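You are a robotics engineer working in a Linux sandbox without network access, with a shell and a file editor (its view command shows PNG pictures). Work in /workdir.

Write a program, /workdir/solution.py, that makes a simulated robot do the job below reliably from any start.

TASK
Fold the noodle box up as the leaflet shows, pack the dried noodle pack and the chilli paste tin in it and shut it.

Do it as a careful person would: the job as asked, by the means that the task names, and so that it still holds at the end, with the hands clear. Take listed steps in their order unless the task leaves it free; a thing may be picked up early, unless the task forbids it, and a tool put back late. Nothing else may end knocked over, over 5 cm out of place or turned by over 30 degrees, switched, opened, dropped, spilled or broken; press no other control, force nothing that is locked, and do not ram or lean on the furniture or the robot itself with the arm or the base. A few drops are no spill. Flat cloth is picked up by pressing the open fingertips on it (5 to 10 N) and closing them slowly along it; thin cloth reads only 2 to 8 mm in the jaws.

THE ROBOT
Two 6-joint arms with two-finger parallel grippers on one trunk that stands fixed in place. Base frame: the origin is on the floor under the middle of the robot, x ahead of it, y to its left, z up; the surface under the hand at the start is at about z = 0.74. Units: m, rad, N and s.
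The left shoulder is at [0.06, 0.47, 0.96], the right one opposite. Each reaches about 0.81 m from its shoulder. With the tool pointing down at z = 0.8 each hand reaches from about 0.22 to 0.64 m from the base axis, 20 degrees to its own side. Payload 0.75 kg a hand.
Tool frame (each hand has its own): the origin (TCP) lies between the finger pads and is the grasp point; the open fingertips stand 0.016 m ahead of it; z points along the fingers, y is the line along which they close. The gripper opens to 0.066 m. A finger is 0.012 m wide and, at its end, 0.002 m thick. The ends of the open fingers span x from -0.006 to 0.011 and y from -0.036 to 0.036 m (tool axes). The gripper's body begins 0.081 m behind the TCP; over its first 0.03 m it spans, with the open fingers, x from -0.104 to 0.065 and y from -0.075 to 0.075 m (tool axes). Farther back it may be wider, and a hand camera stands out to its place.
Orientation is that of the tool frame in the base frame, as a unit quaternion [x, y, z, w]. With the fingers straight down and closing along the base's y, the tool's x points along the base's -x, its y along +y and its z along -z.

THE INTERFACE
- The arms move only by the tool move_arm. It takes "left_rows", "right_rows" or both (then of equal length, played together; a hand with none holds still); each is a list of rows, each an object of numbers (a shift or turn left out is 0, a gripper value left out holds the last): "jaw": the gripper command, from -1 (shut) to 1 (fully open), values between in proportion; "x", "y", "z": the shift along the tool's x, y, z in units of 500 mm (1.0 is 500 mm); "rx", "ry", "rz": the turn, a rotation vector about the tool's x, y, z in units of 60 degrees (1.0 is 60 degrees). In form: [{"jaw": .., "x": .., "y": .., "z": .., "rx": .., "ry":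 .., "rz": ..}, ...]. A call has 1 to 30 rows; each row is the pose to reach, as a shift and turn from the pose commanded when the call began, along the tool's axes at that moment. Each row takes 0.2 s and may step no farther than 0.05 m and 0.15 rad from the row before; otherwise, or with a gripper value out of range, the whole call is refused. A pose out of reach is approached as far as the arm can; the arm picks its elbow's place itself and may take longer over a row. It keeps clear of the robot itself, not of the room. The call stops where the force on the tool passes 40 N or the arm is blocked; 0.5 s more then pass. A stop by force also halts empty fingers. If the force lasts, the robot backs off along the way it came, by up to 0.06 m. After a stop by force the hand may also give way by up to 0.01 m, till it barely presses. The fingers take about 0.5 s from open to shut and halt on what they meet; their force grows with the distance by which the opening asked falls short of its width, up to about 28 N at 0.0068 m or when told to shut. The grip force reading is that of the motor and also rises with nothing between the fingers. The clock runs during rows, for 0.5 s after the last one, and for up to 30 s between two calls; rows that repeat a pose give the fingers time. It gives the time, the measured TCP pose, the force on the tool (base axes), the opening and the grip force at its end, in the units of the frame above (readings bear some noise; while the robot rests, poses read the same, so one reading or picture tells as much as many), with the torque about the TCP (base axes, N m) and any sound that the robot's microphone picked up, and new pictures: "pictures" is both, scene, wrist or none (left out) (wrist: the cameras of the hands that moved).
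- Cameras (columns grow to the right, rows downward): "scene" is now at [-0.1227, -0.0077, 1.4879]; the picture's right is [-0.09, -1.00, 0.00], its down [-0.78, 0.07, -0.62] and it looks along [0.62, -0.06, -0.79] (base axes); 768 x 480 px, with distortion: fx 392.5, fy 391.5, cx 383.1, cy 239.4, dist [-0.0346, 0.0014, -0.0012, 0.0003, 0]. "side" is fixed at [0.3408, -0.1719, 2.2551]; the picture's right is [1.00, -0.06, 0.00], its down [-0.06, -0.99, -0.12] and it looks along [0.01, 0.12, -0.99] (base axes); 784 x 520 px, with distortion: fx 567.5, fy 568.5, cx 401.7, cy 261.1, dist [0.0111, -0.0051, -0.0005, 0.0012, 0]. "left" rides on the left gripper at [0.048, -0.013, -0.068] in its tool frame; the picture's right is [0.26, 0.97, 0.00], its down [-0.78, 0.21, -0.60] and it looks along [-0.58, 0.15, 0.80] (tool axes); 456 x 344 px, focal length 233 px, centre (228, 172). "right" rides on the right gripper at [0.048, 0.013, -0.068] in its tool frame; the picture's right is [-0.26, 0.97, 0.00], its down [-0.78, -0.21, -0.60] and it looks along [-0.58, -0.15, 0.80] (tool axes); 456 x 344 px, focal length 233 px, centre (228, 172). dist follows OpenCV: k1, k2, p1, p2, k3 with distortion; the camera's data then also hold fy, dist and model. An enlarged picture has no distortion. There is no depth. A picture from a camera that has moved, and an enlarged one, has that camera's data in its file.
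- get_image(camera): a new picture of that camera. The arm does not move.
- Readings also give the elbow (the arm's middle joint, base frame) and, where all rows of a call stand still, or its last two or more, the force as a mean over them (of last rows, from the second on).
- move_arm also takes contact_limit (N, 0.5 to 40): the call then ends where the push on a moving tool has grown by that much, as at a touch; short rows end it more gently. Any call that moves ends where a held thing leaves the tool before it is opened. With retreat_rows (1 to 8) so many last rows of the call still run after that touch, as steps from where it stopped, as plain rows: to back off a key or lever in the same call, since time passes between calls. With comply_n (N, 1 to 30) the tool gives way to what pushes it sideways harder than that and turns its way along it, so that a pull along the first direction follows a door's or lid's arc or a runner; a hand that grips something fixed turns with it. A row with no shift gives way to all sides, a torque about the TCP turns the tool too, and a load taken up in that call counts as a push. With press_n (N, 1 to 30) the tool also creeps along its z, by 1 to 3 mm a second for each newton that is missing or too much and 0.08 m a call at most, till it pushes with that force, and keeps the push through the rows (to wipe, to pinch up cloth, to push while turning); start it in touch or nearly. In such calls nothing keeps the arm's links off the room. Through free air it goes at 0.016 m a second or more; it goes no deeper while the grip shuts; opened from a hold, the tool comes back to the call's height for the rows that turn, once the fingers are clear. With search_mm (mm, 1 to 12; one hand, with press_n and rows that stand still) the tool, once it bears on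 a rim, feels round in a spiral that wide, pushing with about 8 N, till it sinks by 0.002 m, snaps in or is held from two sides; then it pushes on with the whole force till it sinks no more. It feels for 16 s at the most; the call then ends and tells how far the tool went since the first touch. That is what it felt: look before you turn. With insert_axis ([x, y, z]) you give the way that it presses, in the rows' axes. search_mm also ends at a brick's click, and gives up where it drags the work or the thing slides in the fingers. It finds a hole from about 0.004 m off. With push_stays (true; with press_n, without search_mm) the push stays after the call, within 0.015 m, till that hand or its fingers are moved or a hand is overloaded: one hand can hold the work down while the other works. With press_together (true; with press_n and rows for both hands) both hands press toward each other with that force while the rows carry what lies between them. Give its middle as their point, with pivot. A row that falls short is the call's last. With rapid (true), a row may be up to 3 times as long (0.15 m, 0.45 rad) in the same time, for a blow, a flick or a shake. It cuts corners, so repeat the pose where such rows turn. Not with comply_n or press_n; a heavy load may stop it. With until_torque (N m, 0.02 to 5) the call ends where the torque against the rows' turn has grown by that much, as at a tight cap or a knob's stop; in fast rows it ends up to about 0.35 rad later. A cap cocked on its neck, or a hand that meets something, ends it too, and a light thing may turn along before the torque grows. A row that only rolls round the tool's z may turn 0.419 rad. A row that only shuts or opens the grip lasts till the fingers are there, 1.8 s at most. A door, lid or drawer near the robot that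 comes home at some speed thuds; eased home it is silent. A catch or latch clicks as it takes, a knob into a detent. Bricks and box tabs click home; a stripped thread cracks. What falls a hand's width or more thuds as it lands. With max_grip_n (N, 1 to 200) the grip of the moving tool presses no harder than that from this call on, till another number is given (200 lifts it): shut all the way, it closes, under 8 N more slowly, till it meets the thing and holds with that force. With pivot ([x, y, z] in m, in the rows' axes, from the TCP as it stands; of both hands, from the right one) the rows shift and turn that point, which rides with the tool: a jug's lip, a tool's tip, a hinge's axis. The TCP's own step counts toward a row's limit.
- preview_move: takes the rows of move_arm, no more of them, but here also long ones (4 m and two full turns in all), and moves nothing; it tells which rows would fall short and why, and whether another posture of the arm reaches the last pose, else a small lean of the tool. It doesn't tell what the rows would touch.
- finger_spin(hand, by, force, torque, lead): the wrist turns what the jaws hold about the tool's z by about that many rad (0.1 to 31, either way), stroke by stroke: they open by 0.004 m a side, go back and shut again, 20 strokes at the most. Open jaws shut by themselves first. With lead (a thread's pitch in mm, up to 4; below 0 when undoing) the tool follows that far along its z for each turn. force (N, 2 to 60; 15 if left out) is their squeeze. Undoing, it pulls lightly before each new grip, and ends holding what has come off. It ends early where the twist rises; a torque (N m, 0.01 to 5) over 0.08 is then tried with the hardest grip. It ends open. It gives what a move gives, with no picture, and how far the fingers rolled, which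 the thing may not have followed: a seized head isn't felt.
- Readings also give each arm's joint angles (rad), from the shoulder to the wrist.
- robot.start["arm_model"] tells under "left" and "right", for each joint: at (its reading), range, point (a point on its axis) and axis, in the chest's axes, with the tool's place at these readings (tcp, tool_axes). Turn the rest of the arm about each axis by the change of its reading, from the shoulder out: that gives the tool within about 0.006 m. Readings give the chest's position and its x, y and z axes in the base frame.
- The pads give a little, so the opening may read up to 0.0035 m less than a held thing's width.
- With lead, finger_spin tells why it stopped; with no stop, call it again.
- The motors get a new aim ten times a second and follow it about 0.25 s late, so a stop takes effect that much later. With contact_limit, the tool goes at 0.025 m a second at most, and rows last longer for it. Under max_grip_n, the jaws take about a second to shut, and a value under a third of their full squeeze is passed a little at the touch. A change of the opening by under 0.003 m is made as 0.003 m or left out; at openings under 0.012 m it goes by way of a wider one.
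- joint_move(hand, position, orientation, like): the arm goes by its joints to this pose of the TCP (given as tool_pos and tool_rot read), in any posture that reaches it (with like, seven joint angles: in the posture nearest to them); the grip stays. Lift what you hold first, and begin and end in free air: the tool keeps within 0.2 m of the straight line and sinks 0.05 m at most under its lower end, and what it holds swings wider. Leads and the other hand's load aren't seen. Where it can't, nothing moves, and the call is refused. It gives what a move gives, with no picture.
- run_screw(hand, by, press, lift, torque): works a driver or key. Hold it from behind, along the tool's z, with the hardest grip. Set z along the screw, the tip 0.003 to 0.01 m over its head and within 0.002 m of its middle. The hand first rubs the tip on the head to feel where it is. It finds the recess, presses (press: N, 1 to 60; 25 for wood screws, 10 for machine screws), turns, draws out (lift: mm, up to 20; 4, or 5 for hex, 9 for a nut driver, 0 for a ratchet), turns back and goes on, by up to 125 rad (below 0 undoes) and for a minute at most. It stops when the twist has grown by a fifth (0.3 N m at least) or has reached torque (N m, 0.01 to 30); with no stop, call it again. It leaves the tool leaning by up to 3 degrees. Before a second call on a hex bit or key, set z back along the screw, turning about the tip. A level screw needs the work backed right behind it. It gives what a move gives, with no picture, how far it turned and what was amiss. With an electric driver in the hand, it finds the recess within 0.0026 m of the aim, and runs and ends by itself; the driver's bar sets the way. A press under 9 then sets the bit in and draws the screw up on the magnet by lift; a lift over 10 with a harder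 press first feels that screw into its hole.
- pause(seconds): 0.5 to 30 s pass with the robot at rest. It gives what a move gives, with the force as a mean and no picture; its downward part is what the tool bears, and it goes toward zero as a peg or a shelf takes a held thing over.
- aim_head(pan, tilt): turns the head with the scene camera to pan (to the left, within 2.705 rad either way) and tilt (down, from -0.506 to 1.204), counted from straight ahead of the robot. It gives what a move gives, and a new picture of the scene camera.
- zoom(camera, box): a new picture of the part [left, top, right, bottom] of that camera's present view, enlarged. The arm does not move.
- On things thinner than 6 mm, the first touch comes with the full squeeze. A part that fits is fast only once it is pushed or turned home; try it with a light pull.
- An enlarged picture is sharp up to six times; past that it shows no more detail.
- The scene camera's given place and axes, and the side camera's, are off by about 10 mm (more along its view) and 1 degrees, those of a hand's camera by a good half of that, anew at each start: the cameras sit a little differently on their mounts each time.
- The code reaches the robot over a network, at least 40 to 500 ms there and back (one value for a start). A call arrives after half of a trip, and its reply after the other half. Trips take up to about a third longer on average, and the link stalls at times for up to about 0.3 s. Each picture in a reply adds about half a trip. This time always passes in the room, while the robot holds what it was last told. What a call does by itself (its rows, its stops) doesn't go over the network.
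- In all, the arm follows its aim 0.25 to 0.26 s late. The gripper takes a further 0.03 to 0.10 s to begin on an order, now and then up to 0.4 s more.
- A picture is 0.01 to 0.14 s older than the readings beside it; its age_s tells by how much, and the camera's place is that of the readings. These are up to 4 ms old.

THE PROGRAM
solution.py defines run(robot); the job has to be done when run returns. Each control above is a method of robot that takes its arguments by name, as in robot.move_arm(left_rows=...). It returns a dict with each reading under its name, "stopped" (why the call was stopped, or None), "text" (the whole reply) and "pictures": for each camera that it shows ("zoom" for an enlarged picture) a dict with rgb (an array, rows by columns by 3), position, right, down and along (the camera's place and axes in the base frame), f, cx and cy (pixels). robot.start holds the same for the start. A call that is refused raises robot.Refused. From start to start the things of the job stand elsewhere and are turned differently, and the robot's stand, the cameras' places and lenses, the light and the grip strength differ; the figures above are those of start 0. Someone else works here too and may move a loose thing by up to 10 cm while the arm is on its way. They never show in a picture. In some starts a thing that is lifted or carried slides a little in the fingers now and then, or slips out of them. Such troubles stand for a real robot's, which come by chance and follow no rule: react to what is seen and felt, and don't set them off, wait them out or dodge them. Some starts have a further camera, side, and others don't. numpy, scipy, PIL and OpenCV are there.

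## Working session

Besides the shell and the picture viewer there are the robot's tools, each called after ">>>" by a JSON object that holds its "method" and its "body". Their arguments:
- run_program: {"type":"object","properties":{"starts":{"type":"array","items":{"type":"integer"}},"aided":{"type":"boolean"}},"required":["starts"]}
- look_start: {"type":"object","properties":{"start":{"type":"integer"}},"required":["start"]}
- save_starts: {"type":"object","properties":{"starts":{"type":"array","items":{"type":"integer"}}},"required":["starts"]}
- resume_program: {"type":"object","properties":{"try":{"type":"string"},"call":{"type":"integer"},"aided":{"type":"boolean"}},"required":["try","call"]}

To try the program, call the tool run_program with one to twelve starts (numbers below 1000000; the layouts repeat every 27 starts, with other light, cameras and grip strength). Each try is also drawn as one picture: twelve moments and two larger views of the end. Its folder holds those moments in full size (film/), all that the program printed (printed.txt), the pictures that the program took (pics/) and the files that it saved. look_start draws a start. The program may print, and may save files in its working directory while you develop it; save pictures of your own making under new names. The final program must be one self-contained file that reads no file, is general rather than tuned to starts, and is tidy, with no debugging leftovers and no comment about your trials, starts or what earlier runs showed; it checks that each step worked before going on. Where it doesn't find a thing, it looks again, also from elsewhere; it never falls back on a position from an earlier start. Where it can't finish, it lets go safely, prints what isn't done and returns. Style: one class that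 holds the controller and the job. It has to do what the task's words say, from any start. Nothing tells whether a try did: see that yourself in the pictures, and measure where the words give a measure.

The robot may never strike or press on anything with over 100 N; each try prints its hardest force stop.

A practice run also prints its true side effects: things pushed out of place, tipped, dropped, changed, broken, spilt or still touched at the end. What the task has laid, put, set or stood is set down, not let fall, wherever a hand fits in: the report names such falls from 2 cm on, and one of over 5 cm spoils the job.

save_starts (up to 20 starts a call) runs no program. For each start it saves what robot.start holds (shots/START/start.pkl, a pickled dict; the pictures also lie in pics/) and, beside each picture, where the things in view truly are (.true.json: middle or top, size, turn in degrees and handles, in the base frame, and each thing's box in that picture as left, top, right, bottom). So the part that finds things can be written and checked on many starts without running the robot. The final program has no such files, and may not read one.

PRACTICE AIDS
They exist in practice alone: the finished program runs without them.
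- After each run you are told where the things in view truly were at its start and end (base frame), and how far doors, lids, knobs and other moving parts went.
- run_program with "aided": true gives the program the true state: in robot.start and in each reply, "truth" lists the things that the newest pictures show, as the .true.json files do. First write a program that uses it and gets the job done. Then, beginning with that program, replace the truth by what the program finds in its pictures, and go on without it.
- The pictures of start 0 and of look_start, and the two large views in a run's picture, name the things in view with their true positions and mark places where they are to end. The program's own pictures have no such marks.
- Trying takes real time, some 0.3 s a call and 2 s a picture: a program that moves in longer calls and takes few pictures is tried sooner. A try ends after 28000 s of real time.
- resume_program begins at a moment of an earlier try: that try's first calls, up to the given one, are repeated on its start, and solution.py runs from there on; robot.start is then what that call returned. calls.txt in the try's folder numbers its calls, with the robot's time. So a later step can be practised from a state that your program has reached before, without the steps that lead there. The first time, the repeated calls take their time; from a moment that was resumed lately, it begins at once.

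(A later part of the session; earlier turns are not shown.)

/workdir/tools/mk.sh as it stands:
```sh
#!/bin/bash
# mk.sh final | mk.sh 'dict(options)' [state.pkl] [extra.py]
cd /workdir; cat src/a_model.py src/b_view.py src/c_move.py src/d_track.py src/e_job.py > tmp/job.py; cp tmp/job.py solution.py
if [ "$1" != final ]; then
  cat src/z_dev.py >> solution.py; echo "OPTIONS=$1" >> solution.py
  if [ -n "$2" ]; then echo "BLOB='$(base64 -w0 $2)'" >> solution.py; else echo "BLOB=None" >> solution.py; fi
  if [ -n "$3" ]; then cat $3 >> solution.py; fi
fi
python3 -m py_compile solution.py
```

>>> {"method": "resume_program", "body": {"try": "085_start187", "call": 295, "aided": true}}

```text
start 187: the program ran to its end; ended at 810 s after 30 calls; force stops 0; side effects: none; picture: runs/088_start187/film.png
truly, at the start (base frame, m): noodle box middle [0.381, 0.05, 0.741], turned -159.0 degrees; dried noodle pack middle [0.229, 0.396, 0.749], turned -84.0 degrees; noodle box inside top [0.382, 0.048, 0.742], turned -159.0 degrees; chilli paste tin middle [0.366, -0.386, 0.748], turned -46.0 degrees; noodle box inner wall middle [0.322, 0.201, 0.741], turned to -0.0 degrees (shut 90.0, open 0.0); noodle box wall top middle [0.335, 0.169, 0.741], turned to -0.0 degrees (shut 90.0, open 0.0); noodle box front wall middle [0.347, 0.136, 0.741], turned to -0.0 degrees (shut 90.0, open 0.0); noodle box left front ear middle [0.463, 0.175, 0.741], turned to -0.0 degrees (shut 90.0, open 0.0); noodle box right back ear middle [0.288, -0.066, 0.741], turned to 0.0 degrees (shut 90.0, open 0.0); noodle box right side middle [0.267, 0.006, 0.741], turned to 0.0 degrees (shut 90.0, open 0.0); noodle box right front ear middle [0.236, 0.087, 0.741],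 turned to -0.0 degrees (shut 90.0, open 0.0); noodle box back wall middle [0.415, -0.037, 0.741], turned to -0.0 degrees (shut 90.0, open 0.0); noodle box left side middle [0.495, 0.095, 0.741], turned to 0.0 degrees (shut 90.0, open 0.0); noodle box lid middle [0.448, -0.121, 0.741], turned to 0.0 degrees (shut 90.0, open 0.0); noodle box left back ear middle [0.528, 0.027, 0.741], turned to 0.0 degrees (shut 90.0, open 0.0); noodle box lid tongue middle [0.473, -0.187, 0.741], turned to 0.0 degrees (shut 90.0, open 0.0)
truly, at the end (base frame, m): noodle box middle [0.405, 0.026, 0.741], turned 179.0 degrees; dried noodle pack middle [0.407, -0.009, 0.751], turned 180.0 degrees; noodle box inside top [0.405, 0.023, 0.742], turned 179.0 degrees; chilli paste tin middle [0.366, -0.386, 0.748], turned -46.0 degrees; noodle box lid tongue middle [0.403, -0.164, 0.875], turned to 67.3 degrees (shut 90.0, open 0.0); noodle box lid middle [0.404, -0.126, 0.824], turned to 1.0 degrees (shut 90.0, open 0.0); noodle box wall top middle [0.406, 0.084, 0.803], turned to 86.9 degrees (shut 90.0, open 0.0); noodle box right front ear middle [0.342, 0.085, 0.772], turned to 89.9 degrees (shut 90.0, open 0.0); noodle box front wall middle [0.406, 0.087, 0.772], turned to 89.1 degrees (shut 90.0, open 0.0); noodle box inner wall middle [0.406, 0.08, 0.773], turned to 94.3 degrees (shut 90.0, open 0.0); noodle box left front ear middle [0.47, 0.084, 0.772], turned to 89.5 degrees (shut 90.0, open 0.0); noodle box back wall middle [0.405, -0.059, 0.763], turned to 42.0 degrees (shut 90.0, open 0.0)
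truly, parts that move: noodle box inner wall turns from 90 (shut) to 0 (open) degrees: -0 at the start, -0 to 94.4 on the way, 94.3 at the end; noodle box wall top turns from 90 (shut) to 0 (open) degrees: -0 at the start, -0 to 86.9 on the way, 86.9 at the end; noodle box front wall turns from 90 (shut) to 0 (open) degrees: -0 at the start, -0 to 89.1 on the way, 89.1 at the end; noodle box left front ear turns from 90 (shut) to 0 (open) degrees: -0 at the start, -0 to 89.5 on the way, 89.5 at the end; noodle box right back ear turns from 90 (shut) to 0 (open) degrees: 0 at the start, 0 to 84.7 on the way, 84.6 at the end; noodle box right side turns from 90 (shut) to 0 (open) degrees: 0 at the start, 0 to 88.9 on the way, 88.9 at the end; noodle box right front ear turns from 90 (shut) to 0 (open) degrees: -0 at the start, -0 to 90.1 on the way, 89.9 at the end; noodle box back wall turns from 90 (shut) to 0 (open) degrees: -0 at the start, -0 to 42.5 on the way, 42 at the end
The box is folded, packed and shut.
```

```bash
cd /workdir && grep -A10 -m1 -B1 draw_out runs/088_start187/log.txt | cut -c1-260
```

```text
[304] find dried noodle pack at [ 172. -372.] err [9.2 3.8] -5.9 z 0.749 tilt 0
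[305] draw_out:1503 l 170 -374 27.5 e 4 -2 -3 g12 |box 1 -1 0.1  F 4 2
   TXT 306 stopped in row 11 (left hand): the force on the tool changed by as much as was asked; the commanded pose now lies on the row's line, as far along as the tool got
[306] draw_out:1506 l 174 -373 22.2 e 0 0 0 g12 |box 1 -1 0.1  F 2 2
[307] draw_out:1507 l 72 -373 21.3 e 8 1 -1 g12 |box 1 -1 0.1  F 17 1
[308] let_up:617 l 75 -374 117.0 e 3 -0 -4 g12 |box 1 -1 0.1  F 5 1
[310] find dried noodle pack at [  74. -373.] err [5.1 4.2] -0.5 z 0.749 tilt 0
[311] OBS check_unmoved:895 0.9s err 0.7 -0.6 0.0  moved 0 q0.90
[312] pick_up:1444 l 72 -353 76.3 e -0 -0 -2 g66 |box 1 -1 0.0  F 4 1
[313] close dried noodle pack at [  79. -368.] err [ 0.  -0.3] -0.2 z 0.749 tilt 0 
[314] pick_up:1452 l 78 -360 34.4 e 0 0 -0 g66 |box 1 -1 0.0  F 4 0
[315] pick_up:1452 l 80 -362 28.3 e 2 -0 -1 g66 |box 1 -1 0.0  F 4 1
```

```bash
cd /workdir && tools/mk.sh final && diff dev/solution_082.py solution.py; cp solution.py dev/solution_089.py; rm -rf dev/src_089; cp -r src dev/src_089; timeout 500 python3 tools/dry.py -f $(seq 0 26) 2>&1 | cut -c1-140 | grep -B2 -i "draw\|error\|not done" | head -40
```

```text
1503,1504c1503,1507
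<         self.move({hand: [dict(at=top - 0.15 * axes[:, 2], axes=axes, gap=12), dict(at=top - 0.012 * axes[:, 2]),
<                           dict(at=top, push=-5 * UP, rows=4), dict(at=top + 0.11 * out, push=2 * out - 5 * UP, rows=14)]})
---
>         self.move({hand: [dict(at=top - 0.15 * axes[:, 2], axes=axes, gap=12), dict(at=top - 0.03 * axes[:, 2]),
>                           dict(at=top - 0.013 * axes[:, 2], rows=2)]})
>         with suppress(RuntimeError):
>             self.move({hand: [dict(at=top, rows=14)]}, contact_limit=8)
>         self.move({hand: [dict(rows=3), dict(at=self.aim[hand][0] + 0.11 * out, rows=14)]}, press_n=4)
1506c1509
<         self.rest(hand)
---
>         self.jump(hand, *self.rest_pose(hand))
calls 194 time 663.6
== layout 25
   draw
```

>>> {"method": "run_program", "body": {"starts": [268,243,244,245,246,247,248,249,250,251,252,295]}}

```text
start 268: the program ran to its end; ended at 848 s after 356 calls; force stops 0; side effects: none; picture: runs/089_start268/film.png
truly, at the start (base frame, m): noodle box middle [0.381, 0.05, 0.741], turned -159.0 degrees; dried noodle pack middle [0.229, 0.396, 0.749], turned -84.0 degrees; noodle box inside top [0.382, 0.048, 0.742], turned -159.0 degrees; chilli paste tin middle [0.366, -0.386, 0.748], turned -46.0 degrees; noodle box right back ear middle [0.288, -0.066, 0.741], turned to 0.0 degrees (shut 90.0, open 0.0); noodle box back wall middle [0.415, -0.037, 0.741], turned to -0.0 degrees (shut 90.0, open 0.0); noodle box lid middle [0.448, -0.121, 0.741], turned to 0.0 degrees (shut 90.0, open 0.0); noodle box wall top middle [0.335, 0.169, 0.741], turned to -0.0 degrees (shut 90.0, open 0.0); noodle box inner wall middle [0.322, 0.201, 0.741], turned to -0.0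 degrees (shut 90.0, open 0.0); noodle box front wall middle [0.347, 0.136, 0.741], turned to -0.0 degrees (shut 90.0, open 0.0); noodle box right side middle [0.267, 0.006, 0.741], turned to 0.0 degrees (shut 90.0, open 0.0); noodle box right front ear middle [0.236, 0.087, 0.741], turned to -0.0 degrees (shut 90.0, open 0.0); noodle box lid tongue middle [0.473, -0.187, 0.741], turned to 0.0 degrees (shut 90.0, open 0.0); noodle box left front ear middle [0.463, 0.175, 0.741], turned to -0.0 degrees (shut 90.0, open 0.0); noodle box left side middle [0.495, 0.095, 0.741], turned to 0.0 degrees (shut 90.0, open 0.0); noodle box left back ear middle [0.528, 0.027, 0.741], turned to 0.0 degrees (shut 90.0, open 0.0)
truly, at the end (base frame, m): noodle box middle [0.407, 0.024, 0.741], turned 179.0 degrees; dried noodle pack middle [0.407, -0.009, 0.751], turned 179.0 degrees; noodle box inside top [0.407, 0.021, 0.742], turned 179.0 degrees; chilli paste tin middle [0.382, 0.049, 0.75], turned -170.0 degrees; noodle box wall top middle [0.408, 0.082, 0.803], turned to 89.8 degrees (shut 90.0, open 0.0); noodle box lid tongue middle [0.408, 0.082, 0.793], turned to 81.7 degrees (shut 90.0, open 0.0); noodle box right front ear middle [0.344, 0.084, 0.772], turned to 89.7 degrees (shut 90.0, open 0.0); noodle box front wall middle [0.408, 0.085, 0.772], turned to 89.2 degrees (shut 90.0, open 0.0); noodle box inner wall middle [0.408, 0.078, 0.772], turned to 91.4 degrees (shut 90.0, open 0.0); noodle box left front ear middle [0.472, 0.081, 0.772], turned to 89.7 degrees (shut 90.0, open 0.0)
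truly, parts that move: noodle box right back ear turns from 90 (shut) to 0 (open) degrees: 0 at the start, -0.2 to 144.2 on the way, 89.9 at the end; noodle box back wall turns from 90 (shut) to 0 (open) degrees: -0 at the start, -0.8 to 90.4 on the way, 90.3 at the end; noodle box lid turns from 90 (shut) to 0 (open) degrees: 0 at the start, -0.2 to 89.8 on the way, 89.8 at the end; noodle box wall top turns from 90 (shut) to 0 (open) degrees: -0 at the start, -0 to 102 on the way, 89.8 at the end; noodle box inner wall turns from 90 (shut) to 0 (open) degrees: -0 at the start, -0.1 to 105 on the way, 91.4 at the end; noodle box front wall turns from 90 (shut) to 0 (open) degrees: -0 at the start, -0.1 to 90.4 on the way, 89.2 at the end; noodle box right side turns from 90 (shut) to 0 (open) degrees: 0 at the start, 0 to 145.4 on the way, 89 at the end; noodle box right front ear turns from 90 (shut) to 0 (open) degrees: -0 at the start, -8.9 to 148.7 on the way, 89.7 at the end
While packing the tin: the chilli paste tin is not where it was seen
The box is folded, packed and shut.

start 243: the program ran to its end; ended at 816 s after 342 calls; force stops 0; side effects: none; picture: runs/089_start243/film.png
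truly, at the start (base frame, m): noodle box middle [0.349, 0.09, 0.741], turned 15.0 degrees; dried noodle pack middle [0.297, 0.449, 0.749], turned -4.0 degrees; noodle box inside top [0.348, 0.093, 0.742], turned 15.0 degrees; chilli paste tin middle [0.341, -0.455, 0.748], turned -50.0 degrees; noodle box wall top middle [0.383, -0.032, 0.741], turned to -0.0 degrees (shut 90.0, open 0.0); noodle box inner wall middle [0.392, -0.066, 0.741], turned to -0.0 degrees (shut 90.0, open 0.0); noodle box front wall middle [0.373, 0.001, 0.741], turned to -0.0 degrees (shut 90.0, open 0.0); noodle box left front ear middle [0.254, -0.025, 0.741], turned to -0.0 degrees (shut 90.0, open 0.0); noodle box lid middle [0.301, 0.268, 0.741], turned to 0.0 degrees (shut 90.0, open 0.0); noodle box right back ear middle [0.454, 0.197, 0.741], turned to 0.0 degrees (shut 90.0, open 0.0); noodle box lid tongue middle [0.282, 0.336, 0.741], turned to 0.0 degrees (shut 90.0, open 0.0); noodle box left side middle [0.231, 0.058, 0.741], turned to 0.0 degrees (shut 90.0, open 0.0); noodle box right front ear middle [0.489, 0.039, 0.741], turned to -0.0 degrees (shut 90.0, open 0.0); noodle box back wall middle [0.324, 0.181, 0.741], turned to -0.0 degrees (shut 90.0, open 0.0); noodle box right side middle [0.467, 0.122, 0.741], turned to 0.0 degrees (shut 90.0, open 0.0); noodle box left back ear middle [0.205, 0.129, 0.741], turned to 0.0 degrees (shut 90.0, open 0.0)
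truly, at the end (base frame, m): noodle box middle [0.403, -0.025, 0.741], turned 1.0 degrees; dried noodle pack middle [0.401, 0.008, 0.751], turned -179.0 degrees; noodle box inside top [0.403, -0.022, 0.742], turned 1.0 degrees; chilli paste tin middle [0.378, -0.05, 0.75], turned 41.0 degrees; noodle box wall top middle [0.404, -0.083, 0.803], turned to 91.5 degrees (shut 90.0, open 0.0); noodle box lid tongue middle [0.404, -0.082, 0.793], turned to 81.6 degrees (shut 90.0, open 0.0); noodle box left front ear middle [0.34, -0.085, 0.772], turned to 89.9 degrees (shut 90.0, open 0.0); noodle box front wall middle [0.404, -0.086, 0.772], turned to 89.2 degrees (shut 90.0, open 0.0); noodle box inner wall middle [0.404, -0.079, 0.772], turned to 89.7 degrees (shut 90.0, open 0.0); noodle box right front ear middle [0.468, -0.082, 0.772], turned to 89.6 degrees (shut 90.0, open 0.0)
truly, parts that move: noodle box wall top turns from 90 (shut) to 0 (open) degrees: -0 at the start, -0 to 101.9 on the way, 91.5 at the end; noodle box inner wall turns from 90 (shut) to 0 (open) degrees: -0 at the start, -0 to 98.4 on the way, 89.7 at the end; noodle box front wall turns from 90 (shut) to 0 (open) degrees: -0 at the start, -0.1 to 90.4 on the way, 89.2 at the end; noodle box left front ear turns from 90 (shut) to 0 (open) degrees: -0 at the start, -9.3 to 148.9 on the way, 89.9 at the end; noodle box lid turns from 90 (shut) to 0 (open) degrees: 0 at the start, -0.1 to 89.9 on the way, 89.9 at the end; noodle box right back ear turns from 90 (shut) to 0 (open) degrees: 0 at the start, -4.6 to 148.6 on the way, 89.9 at the end; noodle box lid tongue turns from 90 (shut) to 0 (open) degrees: 0 at the start, 0 to 114.8 on the way, 81.6 at the end; noodle box left side turns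 from 90 (shut) to 0 (open) degrees: 0 at the start, 0 to 145.6 on the way, 89.2 at the end
The box is folded, packed and shut.

start 244: the program ran to its end; ended at 849 s after 357 calls; force stops 0; side effects: none; picture: runs/089_start244/film.png
truly, at the start (base frame, m): noodle box middle [0.412, 0.05, 0.741], turned 160.0 degrees; dried noodle pack middle [0.449, 0.437, 0.749], turned -53.0 degrees; noodle box inside top [0.411, 0.047, 0.742], turned 160.0 degrees; chilli paste tin middle [0.337, -0.212, 0.75], turned 42.0 degrees; noodle box lid middle [0.349, -0.123, 0.741], turned to 0.0 degrees (shut 90.0, open 0.0); noodle box back wall middle [0.38, -0.038, 0.741], turned to 0.0 degrees (shut 90.0, open 0.0); noodle box right front ear middle [0.327, 0.172, 0.741], turned to -0.0 degrees (shut 90.0, open 0.0); noodle box wall top middle [0.455, 0.169, 0.741], turned to -0.0 degrees (shut 90.0, open 0.0); noodle box inner wall middle [0.467, 0.202, 0.741], turned to -0.0 degrees (shut 90.0, open 0.0); noodle box front wall middle [0.443, 0.136, 0.741], turned to -0.0 degrees (shut 90.0, open 0.0); noodle box lid tongue middle [0.325, -0.19, 0.741], turned to -0.1 degrees (shut 90.0, open 0.0); noodle box right back ear middle [0.265, 0.023, 0.741], turned to 0.0 degrees (shut 90.0, open 0.0); noodle box right side middle [0.297, 0.091, 0.741], turned to -0.0 degrees (shut 90.0, open 0.0); noodle box left back ear middle [0.507, -0.065, 0.741], turned to 0.0 degrees (shut 90.0, open 0.0); noodle box left side middle [0.526, 0.008, 0.741], turned to 0.0 degrees (shut 90.0, open 0.0); noodle box left front ear middle [0.555, 0.089, 0.741], turned to 0.0 degrees (shut 90.0, open 0.0)
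truly, at the end (base frame, m): noodle box middle [0.409, 0.022, 0.741], turned 179.0 degrees; dried noodle pack middle [0.409, -0.012, 0.751], turned 178.0 degrees; noodle box inside top [0.409, 0.019, 0.742], turned 179.0 degrees; chilli paste tin middle [0.384, 0.048, 0.75], turned -94.0 degrees; noodle box wall top middle [0.41, 0.08, 0.803], turned to 91.0 degrees (shut 90.0, open 0.0); noodle box lid tongue middle [0.41, 0.079, 0.793], turned to 81.6 degrees (shut 90.0, open 0.0); noodle box right front ear middle [0.346, 0.082, 0.772], turned to 90.0 degrees (shut 90.0, open 0.0); noodle box front wall middle [0.41, 0.083, 0.772], turned to 89.2 degrees (shut 90.0, open 0.0); noodle box inner wall middle [0.41, 0.076, 0.772], turned to 90.2 degrees (shut 90.0, open 0.0); noodle box left front ear middle [0.474, 0.079, 0.772], turned to 89.9 degrees (shut 90.0, open 0.0)
truly, parts that move: noodle box lid turns from 90 (shut) to 0 (open) degrees: 0 at the start, -0.2 to 89.9 on the way, 89.9 at the end; noodle box back wall turns from 90 (shut) to 0 (open) degrees: 0 at the start, -0.6 to 90.5 on the way, 90.3 at the end; noodle box right front ear turns from 90 (shut) to 0 (open) degrees: -0 at the start, -10.3 to 149.8 on the way, 90 at the end; noodle box wall top turns from 90 (shut) to 0 (open) degrees: -0 at the start, -0 to 102 on the way, 91 at the end; noodle box inner wall turns from 90 (shut) to 0 (open) degrees: -0 at the start, -0.1 to 94.2 on the way, 90.2 at the end; noodle box front wall turns from 90 (shut) to 0 (open) degrees: -0 at the start, -0.1 to 90.5 on the way, 89.2 at the end; noodle box lid tongue turns from 90 (shut) to 0 (open) degrees: -0.1 at the start, -0.1 to 115.2 on the way, 81.6 at the end; noodle box right back ear turns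 from 90 (shut) to 0 (open) degrees: 0 at the start, 0 to 144.5 on the way, 89.9 at the end
The box is folded, packed and shut.

start 245: the program ran to its end; ended at 971 s after 378 calls; force stops 0; side effects: none; picture: runs/089_start245/film.png
truly, at the start (base frame, m): noodle box middle [0.383, -0.01, 0.741], turned -25.0 degrees; dried noodle pack middle [0.356, 0.412, 0.749], turned 54.0 degrees; noodle box inside top [0.385, -0.007, 0.742], turned -25.0 degrees; chilli paste tin middle [0.579, -0.218, 0.748], turned 85.0 degrees; noodle box left back ear middle [0.298, 0.112, 0.741], turned to 0.0 degrees (shut 90.0, open 0.0); noodle box left side middle [0.273, 0.042, 0.741], turned to 0.0 degrees (shut 90.0, open 0.0); noodle box back wall middle [0.423, 0.075, 0.741], turned to -0.0 degrees (shut 90.0, open 0.0); noodle box lid middle [0.461, 0.157, 0.741], turned to 0.0 degrees (shut 90.0, open 0.0); noodle box lid tongue middle [0.491, 0.221, 0.741], turned to 0.0 degrees (shut 90.0, open 0.0); noodle box left front ear middle [0.237, -0.037, 0.741], turned to -0.0 degrees (shut 90.0, open 0.0); noodle box front wall middle [0.344, -0.094, 0.741], turned to -0.0 degrees (shut 90.0, open 0.0); noodle box right back ear middle [0.532, 0.003, 0.741], turned to 0.0 degrees (shut 90.0, open 0.0); noodle box right side middle [0.494, -0.062, 0.741], turned to 0.0 degrees (shut 90.0, open 0.0); noodle box wall top middle [0.33, -0.125, 0.741], turned to -0.0 degrees (shut 90.0, open 0.0)
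truly, at the end (base frame, m): noodle box middle [0.408, -0.022, 0.741], turned 1.0 degrees; dried noodle pack middle [0.404, 0.011, 0.751], turned -179.0 degrees; noodle box inside top [0.408, -0.019, 0.742], turned 1.0 degrees; chilli paste tin middle [0.383, -0.049, 0.75], turned -151.0 degrees; noodle box wall top middle [0.41, -0.08, 0.803], turned to 89.6 degrees (shut 90.0, open 0.0); noodle box lid tongue middle [0.41, -0.08, 0.793], turned to 81.7 degrees (shut 90.0, open 0.0); noodle box left front ear middle [0.346, -0.082, 0.772], turned to 90.6 degrees (shut 90.0, open 0.0); noodle box front wall middle [0.41, -0.083, 0.772], turned to 89.2 degrees (shut 90.0, open 0.0); noodle box inner wall middle [0.41, -0.076, 0.772], turned to 91.6 degrees (shut 90.0, open 0.0); noodle box right front ear middle [0.474, -0.079, 0.772], turned to 90.7 degrees (shut 90.0, open 0.0)
truly, parts that move: noodle box left back ear turns from 90 (shut) to 0 (open) degrees: 0 at the start, -1.1 to 142.2 on the way, 89.9 at the end; noodle box left side turns from 90 (shut) to 0 (open) degrees: 0 at the start, 0 to 145.5 on the way, 89 at the end; noodle box back wall turns from 90 (shut) to 0 (open) degrees: -0 at the start, -0.6 to 90.4 on the way, 90.4 at the end; noodle box lid turns from 90 (shut) to 0 (open) degrees: 0 at the start, -0.1 to 89.8 on the way, 89.8 at the end; noodle box lid tongue turns from 90 (shut) to 0 (open) degrees: 0 at the start, 0 to 116.7 on the way, 81.7 at the end; noodle box left front ear turns from 90 (shut) to 0 (open) degrees: -0 at the start, -9 to 148.4 on the way, 90.6 at the end; noodle box front wall turns from 90 (shut) to 0 (open) degrees: -0 at the start, -0.3 to 90.4 on the way, 89.2 at the end; noodle box right back ear turns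 from 90 (shut) to 0 (open) degrees: 0 at the start, -5.4 to 145.1 on the way, 89.9 at the end
While packing the tin: the chilli paste tin is not where it was seen
The box is folded, packed and shut.

start 246: the program ran to its end; ended at 835 s after 352 calls; force stops 0; side effects: none; picture: runs/089_start246/film.png
truly, at the start (base frame, m): noodle box middle [0.339, 0.032, 0.741], turned -146.0 degrees; dried noodle pack middle [0.392, 0.463, 0.749], turned -123.0 degrees; noodle box inside top [0.34, 0.029, 0.742], turned -146.0 degrees; chilli paste tin middle [0.333, -0.255, 0.748], turned 66.0 degrees; noodle box lid middle [0.442, -0.121, 0.741], turned to 0.0 degrees (shut 90.0, open 0.0); noodle box back wall middle [0.391, -0.046, 0.741], turned to -0.0 degrees (shut 90.0, open 0.0); noodle box lid tongue middle [0.481, -0.179, 0.741], turned to 0.0 degrees (shut 90.0, open 0.0); noodle box right back ear middle [0.274, -0.103, 0.741], turned to 0.0 degrees (shut 90.0, open 0.0); noodle box right side middle [0.237, -0.037, 0.741], turned to 0.0 degrees (shut 90.0, open 0.0); noodle box left back ear middle [0.487, 0.042, 0.741], turned to 0.0 degrees (shut 90.0, open 0.0); noodle box left side middle [0.44, 0.1, 0.741], turned to 0.0 degrees (shut 90.0, open 0.0); noodle box wall top middle [0.267, 0.137, 0.741], turned to -0.0 degrees (shut 90.0, open 0.0); noodle box inner wall middle [0.248, 0.166, 0.741], turned to -0.0 degrees (shut 90.0, open 0.0); noodle box front wall middle [0.287, 0.108, 0.741], turned to -0.0 degrees (shut 90.0, open 0.0); noodle box left front ear middle [0.391, 0.171, 0.741], turned to -0.0 degrees (shut 90.0, open 0.0); noodle box right front ear middle [0.189, 0.035, 0.741], turned to -0.0 degrees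 (shut 90.0, open 0.0)
truly, at the end (base frame, m): noodle box middle [0.41, 0.022, 0.741], turned 179.0 degrees; dried noodle pack middle [0.411, -0.01, 0.751], turned -1.0 degrees; noodle box inside top [0.41, 0.019, 0.742], turned 179.0 degrees; chilli paste tin middle [0.386, 0.047, 0.75], turned -68.0 degrees; noodle box wall top middle [0.412, 0.08, 0.803], turned to 91.3 degrees (shut 90.0, open 0.0); noodle box lid tongue middle [0.412, 0.08, 0.793], turned to 81.6 degrees (shut 90.0, open 0.0); noodle box right front ear middle [0.348, 0.082, 0.772], turned to 90.2 degrees (shut 90.0, open 0.0); noodle box front wall middle [0.412, 0.084, 0.772], turned to 89.2 degrees (shut 90.0, open 0.0); noodle box inner wall middle [0.411, 0.076, 0.772], turned to 90.0 degrees (shut 90.0, open 0.0); noodle box left front ear middle [0.476, 0.079, 0.772], turned to 89.5 degrees (shut 90.0, open 0.0)
truly, parts that move: noodle box lid turns from 90 (shut) to 0 (open) degrees: 0 at the start, -0.1 to 89.9 on the way, 89.9 at the end; noodle box back wall turns from 90 (shut) to 0 (open) degrees: -0 at the start, -0.6 to 90.5 on the way, 90.3 at the end; noodle box lid tongue turns from 90 (shut) to 0 (open) degrees: 0 at the start, 0 to 115.6 on the way, 81.6 at the end; noodle box right back ear turns from 90 (shut) to 0 (open) degrees: 0 at the start, -0.5 to 144.6 on the way, 89.9 at the end; noodle box right side turns from 90 (shut) to 0 (open) degrees: 0 at the start, 0 to 143.5 on the way, 89.1 at the end; noodle box left back ear turns from 90 (shut) to 0 (open) degrees: 0 at the start, 0 to 150.5 on the way, 89.9 at the end; noodle box left side turns from 90 (shut) to 0 (open) degrees: 0 at the start, 0 to 146.9 on the way, 89.3 at the end; noodle box wall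 top turns from 90 (shut) to 0 (open) degrees: -0 at the start, -0 to 101.8 on the way, 91.3 at the end
The box is folded, packed and shut.

start 247: the program ran to its end; ended at 882 s after 362 calls; force stops 0; side effects: none; picture: runs/089_start247/film.png
truly, at the start (base frame, m): noodle box middle [0.421, 0.048, 0.741], turned 146.0 degrees; dried noodle pack middle [0.385, 0.323, 0.749], turned -3.0 degrees; noodle box inside top [0.419, 0.045, 0.742], turned 146.0 degrees; chilli paste tin middle [0.517, -0.334, 0.748], turned 82.0 degrees; noodle box right front ear middle [0.367, 0.187, 0.741], turned to -0.0 degrees (shut 90.0, open 0.0); noodle box right side middle [0.319, 0.115, 0.741], turned to 0.0 degrees (shut 90.0, open 0.0); noodle box lid middle [0.319, -0.106, 0.741], turned to 0.0 degrees (shut 90.0, open 0.0); noodle box front wall middle [0.472, 0.125, 0.741], turned to -0.0 degrees (shut 90.0, open 0.0); noodle box wall top middle [0.491, 0.154, 0.741], turned to -0.0 degrees (shut 90.0, open 0.0); noodle box lid tongue middle [0.28, -0.165, 0.741], turned to 0.0 degrees (shut 90.0, open 0.0); noodle box inner wall middle [0.51, 0.183, 0.741], turned to -0.0 degrees (shut 90.0, open 0.0); noodle box right back ear middle [0.272, 0.057, 0.741], turned to 0.0 degrees (shut 90.0, open 0.0); noodle box back wall middle [0.369, -0.03, 0.741], turned to -0.0 degrees (shut 90.0, open 0.0); noodle box left back ear middle [0.487, -0.086, 0.741], turned to 0.0 degrees (shut 90.0, open 0.0); noodle box left front ear middle [0.57, 0.052, 0.741], turned to -0.0 degrees (shut 90.0, open 0.0); noodle box left side middle [0.523, -0.02, 0.741], turned to 0.0 degrees (shut 90.0, open 0.0)
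truly, at the end (base frame, m): noodle box middle [0.408, 0.023, 0.741], turned 179.0 degrees; dried noodle pack middle [0.408, -0.01, 0.751], turned 178.0 degrees; noodle box inside top [0.408, 0.02, 0.742], turned 179.0 degrees; chilli paste tin middle [0.385, 0.049, 0.75], turned -24.0 degrees; noodle box wall top middle [0.41, 0.081, 0.803], turned to 91.1 degrees (shut 90.0, open 0.0); noodle box lid tongue middle [0.41, 0.081, 0.793], turned to 81.6 degrees (shut 90.0, open 0.0); noodle box right front ear middle [0.346, 0.082, 0.772], turned to 91.7 degrees (shut 90.0, open 0.0); noodle box front wall middle [0.41, 0.084, 0.772], turned to 89.2 degrees (shut 90.0, open 0.0); noodle box inner wall middle [0.409, 0.077, 0.772], turned to 90.1 degrees (shut 90.0, open 0.0); noodle box left front ear middle [0.474, 0.08, 0.772], turned to 89.6 degrees (shut 90.0, open 0.0)
truly, parts that move: noodle box right front ear turns from 90 (shut) to 0 (open) degrees: -0 at the start, -9.2 to 149.3 on the way, 91.7 at the end; noodle box right side turns from 90 (shut) to 0 (open) degrees: 0 at the start, 0 to 145.6 on the way, 89.1 at the end; noodle box lid turns from 90 (shut) to 0 (open) degrees: 0 at the start, -0.1 to 89.9 on the way, 89.9 at the end; noodle box front wall turns from 90 (shut) to 0 (open) degrees: -0 at the start, -0.1 to 90.4 on the way, 89.2 at the end; noodle box wall top turns from 90 (shut) to 0 (open) degrees: -0 at the start, -0 to 100.9 on the way, 91.1 at the end; noodle box lid tongue turns from 90 (shut) to 0 (open) degrees: 0 at the start, 0 to 115.7 on the way, 81.6 at the end; noodle box inner wall turns from 90 (shut) to 0 (open) degrees: -0 at the start, -0 to 98 on the way, 90.1 at the end; noodle box right back ear turns from 90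 (shut) to 0 (open) degrees: 0 at the start, -0.1 to 141.7 on the way, 89.8 at the end
The box is folded, packed and shut.

start 248: the program ran to its end; ended at 804 s after 357 calls; force stops 0; side effects: none; picture: runs/089_start248/film.png
truly, at the start (base frame, m): noodle box middle [0.371, -0.018, 0.741], turned -40.0 degrees; dried noodle pack middle [0.432, 0.34, 0.749], turned 49.0 degrees; noodle box inside top [0.372, -0.016, 0.742], turned -40.0 degrees; chilli paste tin middle [0.279, -0.37, 0.748], turned -99.0 degrees; noodle box left back ear middle [0.32, 0.122, 0.741], turned to 0.0 degrees (shut 90.0, open 0.0); noodle box lid middle [0.489, 0.122, 0.741], turned to 0.0 degrees (shut 90.0, open 0.0); noodle box back wall middle [0.431, 0.053, 0.741], turned to -0.0 degrees (shut 90.0, open 0.0); noodle box right front ear middle [0.408, -0.163, 0.741], turned to -0.0 degrees (shut 90.0, open 0.0); noodle box left side middle [0.277, 0.06, 0.741], turned to 0.0 degrees (shut 90.0, open 0.0); noodle box lid tongue middle [0.535, 0.176, 0.741], turned to 0.0 degrees (shut 90.0, open 0.0); noodle box right side middle [0.464, -0.097, 0.741], turned to 0.0 degrees (shut 90.0, open 0.0); noodle box wall top middle [0.288, -0.116, 0.741], turned to -0.0 degrees (shut 90.0, open 0.0); noodle box inner wall middle [0.266, -0.142, 0.741], turned to -0.0 degrees (shut 90.0, open 0.0); noodle box front wall middle [0.311, -0.089, 0.741], turned to -0.0 degrees (shut 90.0, open 0.0); noodle box left front ear middle [0.222, -0.006, 0.741], turned to -0.0 degrees (shut 90.0, open 0.0); noodle box right back ear middle [0.517, -0.045, 0.741], turned to 0.0 degrees (shut 90.0, open 0.0)
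truly, at the end (base frame, m): noodle box middle [0.407, -0.03, 0.741], turned 1.0 degrees; dried noodle pack middle [0.406, 0.004, 0.751], turned -179.0 degrees; noodle box inside top [0.407, -0.027, 0.742], turned 1.0 degrees; chilli paste tin middle [0.381, -0.057, 0.75], turned -39.0 degrees; noodle box wall top middle [0.409, -0.088, 0.803], turned to 91.2 degrees (shut 90.0, open 0.0); noodle box lid tongue middle [0.409, -0.088, 0.793], turned to 81.4 degrees (shut 90.0, open 0.0); noodle box left front ear middle [0.345, -0.09, 0.772], turned to 90.4 degrees (shut 90.0, open 0.0); noodle box front wall middle [0.409, -0.092, 0.772], turned to 89.3 degrees (shut 90.0, open 0.0); noodle box inner wall middle [0.409, -0.084, 0.772], turned to 90.0 degrees (shut 90.0, open 0.0); noodle box right front ear middle [0.473, -0.087, 0.772], turned to 90.1 degrees (shut 90.0, open 0.0)
truly, parts that move: noodle box left back ear turns from 90 (shut) to 0 (open) degrees: 0 at the start, -1.1 to 144.5 on the way, 89.7 at the end; noodle box lid turns from 90 (shut) to 0 (open) degrees: 0 at the start, -0.1 to 90 on the way, 90 at the end; noodle box back wall turns from 90 (shut) to 0 (open) degrees: -0 at the start, -0.6 to 90.5 on the way, 90.2 at the end; noodle box right front ear turns from 90 (shut) to 0 (open) degrees: -0 at the start, -15.6 to 149.7 on the way, 90.1 at the end; noodle box left side turns from 90 (shut) to 0 (open) degrees: 0 at the start, 0 to 145 on the way, 89.2 at the end; noodle box lid tongue turns from 90 (shut) to 0 (open) degrees: 0 at the start, 0 to 115 on the way, 81.4 at the end; noodle box right side turns from 90 (shut) to 0 (open) degrees: 0 at the start, 0 to 148.6 on the way, 89.2 at the end; noodle box wall top turns from 90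 (shut) to 0 (open) degrees: -0 at the start, -0 to 99.9 on the way, 91.2 at the end
The box is folded, packed and shut.

start 249: the program ran to its end; ended at 778 s after 332 calls; force stops 0; side effects: none; picture: runs/089_start249/film.png
truly, at the start (base frame, m): noodle box middle [0.42, -0.045, 0.741], turned 170.0 degrees; dried noodle pack middle [0.367, 0.402, 0.749], turned 80.0 degrees; noodle box inside top [0.419, -0.047, 0.742], turned 170.0 degrees; chilli paste tin middle [0.459, -0.44, 0.748], turned -48.0 degrees; noodle box lid middle [0.389, -0.226, 0.741], turned to 0.0 degrees (shut 90.0, open 0.0); noodle box back wall middle [0.404, -0.137, 0.741], turned to -0.0 degrees (shut 90.0, open 0.0); noodle box lid tongue middle [0.377, -0.296, 0.741], turned to 0.0 degrees (shut 90.0, open 0.0); noodle box right back ear middle [0.28, -0.097, 0.741], turned to 0.0 degrees (shut 90.0, open 0.0); noodle box left back ear middle [0.535, -0.14, 0.741], turned to 0.0 degrees (shut 90.0, open 0.0); noodle box right side middle [0.299, -0.024, 0.741], turned to 0.0 degrees (shut 90.0, open 0.0); noodle box left side middle [0.54, -0.065, 0.741], turned to 0.0 degrees (shut 90.0, open 0.0); noodle box right front ear middle [0.314, 0.061, 0.741], turned to -0.0 degrees (shut 90.0, open 0.0); noodle box front wall middle [0.435, 0.046, 0.741], turned to -0.0 degrees (shut 90.0, open 0.0); noodle box wall top middle [0.441, 0.081, 0.741], turned to -0.0 degrees (shut 90.0, open 0.0); noodle box inner wall middle [0.447, 0.115, 0.741], turned to -0.0 degrees (shut 90.0, open 0.0); noodle box left front ear middle [0.554, 0.02, 0.741], turned to -0.0 degrees (shut 90.0, open 0.0)
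truly, at the end (base frame, m): noodle box middle [0.408, 0.019, 0.741], turned 179.0 degrees; dried noodle pack middle [0.409, -0.013, 0.751], turned -1.0 degrees; chilli paste tin middle [0.384, 0.045, 0.75], turned -138.0 degrees; noodle box wall top middle [0.409, 0.077, 0.803], turned to 90.5 degrees (shut 90.0, open 0.0); noodle box lid tongue middle [0.409, 0.077, 0.793], turned to 81.7 degrees (shut 90.0, open 0.0); noodle box right front ear middle [0.345, 0.079, 0.772], turned to 90.0 degrees (shut 90.0, open 0.0); noodle box front wall middle [0.409, 0.081, 0.772], turned to 89.2 degrees (shut 90.0, open 0.0); noodle box inner wall middle [0.409, 0.073, 0.772], turned to 90.7 degrees (shut 90.0, open 0.0); noodle box left front ear middle [0.473, 0.077, 0.772], turned to 90.0 degrees (shut 90.0, open 0.0)
truly, parts that move: noodle box lid turns from 90 (shut) to 0 (open) degrees: 0 at the start, -0.1 to 89.8 on the way, 89.8 at the end; noodle box back wall turns from 90 (shut) to 0 (open) degrees: -0 at the start, -0.7 to 90.5 on the way, 90.4 at the end; noodle box lid tongue turns from 90 (shut) to 0 (open) degrees: 0 at the start, 0 to 115.4 on the way, 81.7 at the end; noodle box right back ear turns from 90 (shut) to 0 (open) degrees: 0 at the start, -0.4 to 145 on the way, 89.9 at the end; noodle box left back ear turns from 90 (shut) to 0 (open) degrees: 0 at the start, -3.3 to 150.8 on the way, 89.9 at the end; noodle box right side turns from 90 (shut) to 0 (open) degrees: 0 at the start, 0 to 145.1 on the way, 89.1 at the end; noodle box left side turns from 90 (shut) to 0 (open) degrees: 0 at the start, 0 to 145.9 on the way, 89.1 at the end; noodle box right front ear turns from 90 (shut) to 0 (open) degrees: -0 at the start, -8.2 to 149 on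 the way, 90 at the end
The box is folded, packed and shut.

start 250: the program ran to its end; ended at 843 s after 375 calls; force stops 0; side effects: none; picture: runs/089_start250/film.png
truly, at the start (base frame, m): noodle box middle [0.375, -0.042, 0.741], turned -171.0 degrees; dried noodle pack middle [0.363, 0.346, 0.749], turned 82.0 degrees; noodle box inside top [0.375, -0.045, 0.742], turned -171.0 degrees; chilli paste tin middle [0.397, -0.331, 0.75], turned -90.0 degrees; noodle box right back ear middle [0.259, -0.136, 0.741], turned to 0.0 degrees (shut 90.0, open 0.0); noodle box back wall middle [0.39, -0.134, 0.741], turned to 0.0 degrees (shut 90.0, open 0.0); noodle box right front ear middle [0.241, 0.024, 0.741], turned to -0.0 degrees (shut 90.0, open 0.0); noodle box lid middle [0.404, -0.224, 0.741], turned to 0.0 degrees (shut 90.0, open 0.0); noodle box wall top middle [0.355, 0.084, 0.741], turned to -0.0 degrees (shut 90.0, open 0.0); noodle box inner wall middle [0.35, 0.118, 0.741], turned to -0.0 degrees (shut 90.0, open 0.0); noodle box right side middle [0.254, -0.061, 0.741], turned to 0.0 degrees (shut 90.0, open 0.0); noodle box front wall middle [0.36, 0.049, 0.741], turned to 0.0 degrees (shut 90.0, open 0.0); noodle box lid tongue middle [0.415, -0.294, 0.741], turned to -0.0 degrees (shut 90.0, open 0.0); noodle box left back ear middle [0.514, -0.096, 0.741], turned to 0.0 degrees (shut 90.0, open 0.0); noodle box left front ear middle [0.482, 0.062, 0.741], turned to -0.0 degrees (shut 90.0, open 0.0); noodle box left side middle [0.496, -0.023, 0.741], turned to -0.0 degrees (shut 90.0, open 0.0)
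truly, at the end (base frame, m): noodle box middle [0.405, 0.017, 0.741], turned 178.0 degrees; dried noodle pack middle [0.404, -0.017, 0.751], turned -3.0 degrees; noodle box inside top [0.405, 0.014, 0.742], turned 178.0 degrees; chilli paste tin middle [0.382, 0.042, 0.75], turned 135.0 degrees; noodle box wall top middle [0.407, 0.075, 0.803], turned to 89.4 degrees (shut 90.0, open 0.0); noodle box lid tongue middle [0.407, 0.075, 0.793], turned to 81.8 degrees (shut 90.0, open 0.0); noodle box right front ear middle [0.343, 0.077, 0.772], turned to 91.8 degrees (shut 90.0, open 0.0); noodle box front wall middle [0.407, 0.078, 0.772], turned to 89.1 degrees (shut 90.0, open 0.0); noodle box inner wall middle [0.407, 0.071, 0.773], turned to 91.8 degrees (shut 90.0, open 0.0); noodle box left front ear middle [0.471, 0.072, 0.772], turned to 91.8 degrees (shut 90.0, open 0.0); noodle box right back ear middle [0.327, -0.039, 0.779], turned to 90.1 degrees (shut 90.0, open 0.0)
truly, parts that move: noodle box right back ear turns from 90 (shut) to 0 (open) degrees: 0 at the start, 0 to 146.4 on the way, 90.1 at the end; noodle box back wall turns from 90 (shut) to 0 (open) degrees: 0 at the start, -0.6 to 90.5 on the way, 90.4 at the end; noodle box right front ear turns from 90 (shut) to 0 (open) degrees: -0 at the start, -7.9 to 149.1 on the way, 91.8 at the end; noodle box lid turns from 90 (shut) to 0 (open) degrees: 0 at the start, -0.1 to 89.7 on the way, 89.7 at the end; noodle box wall top turns from 90 (shut) to 0 (open) degrees: -0 at the start, -0 to 101.9 on the way, 89.4 at the end; noodle box inner wall turns from 90 (shut) to 0 (open) degrees: -0 at the start, -0 to 95.7 on the way, 91.8 at the end; noodle box right side turns from 90 (shut) to 0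 (open) degrees: 0 at the start, 0 to 144.9 on the way, 88.9 at the end; noodle box front wall turns from 90 (shut) to 0 (open) degrees: 0 at the start, -0.1 to 90.4 on the way, 89.1 at the end
While clearing the work place: the chilli paste tin is not where it was seen
The box is folded, packed and shut.

start 251: the program ran to its end; ended at 884 s after 362 calls; force stops 0; side effects: none; picture: runs/089_start251/film.png
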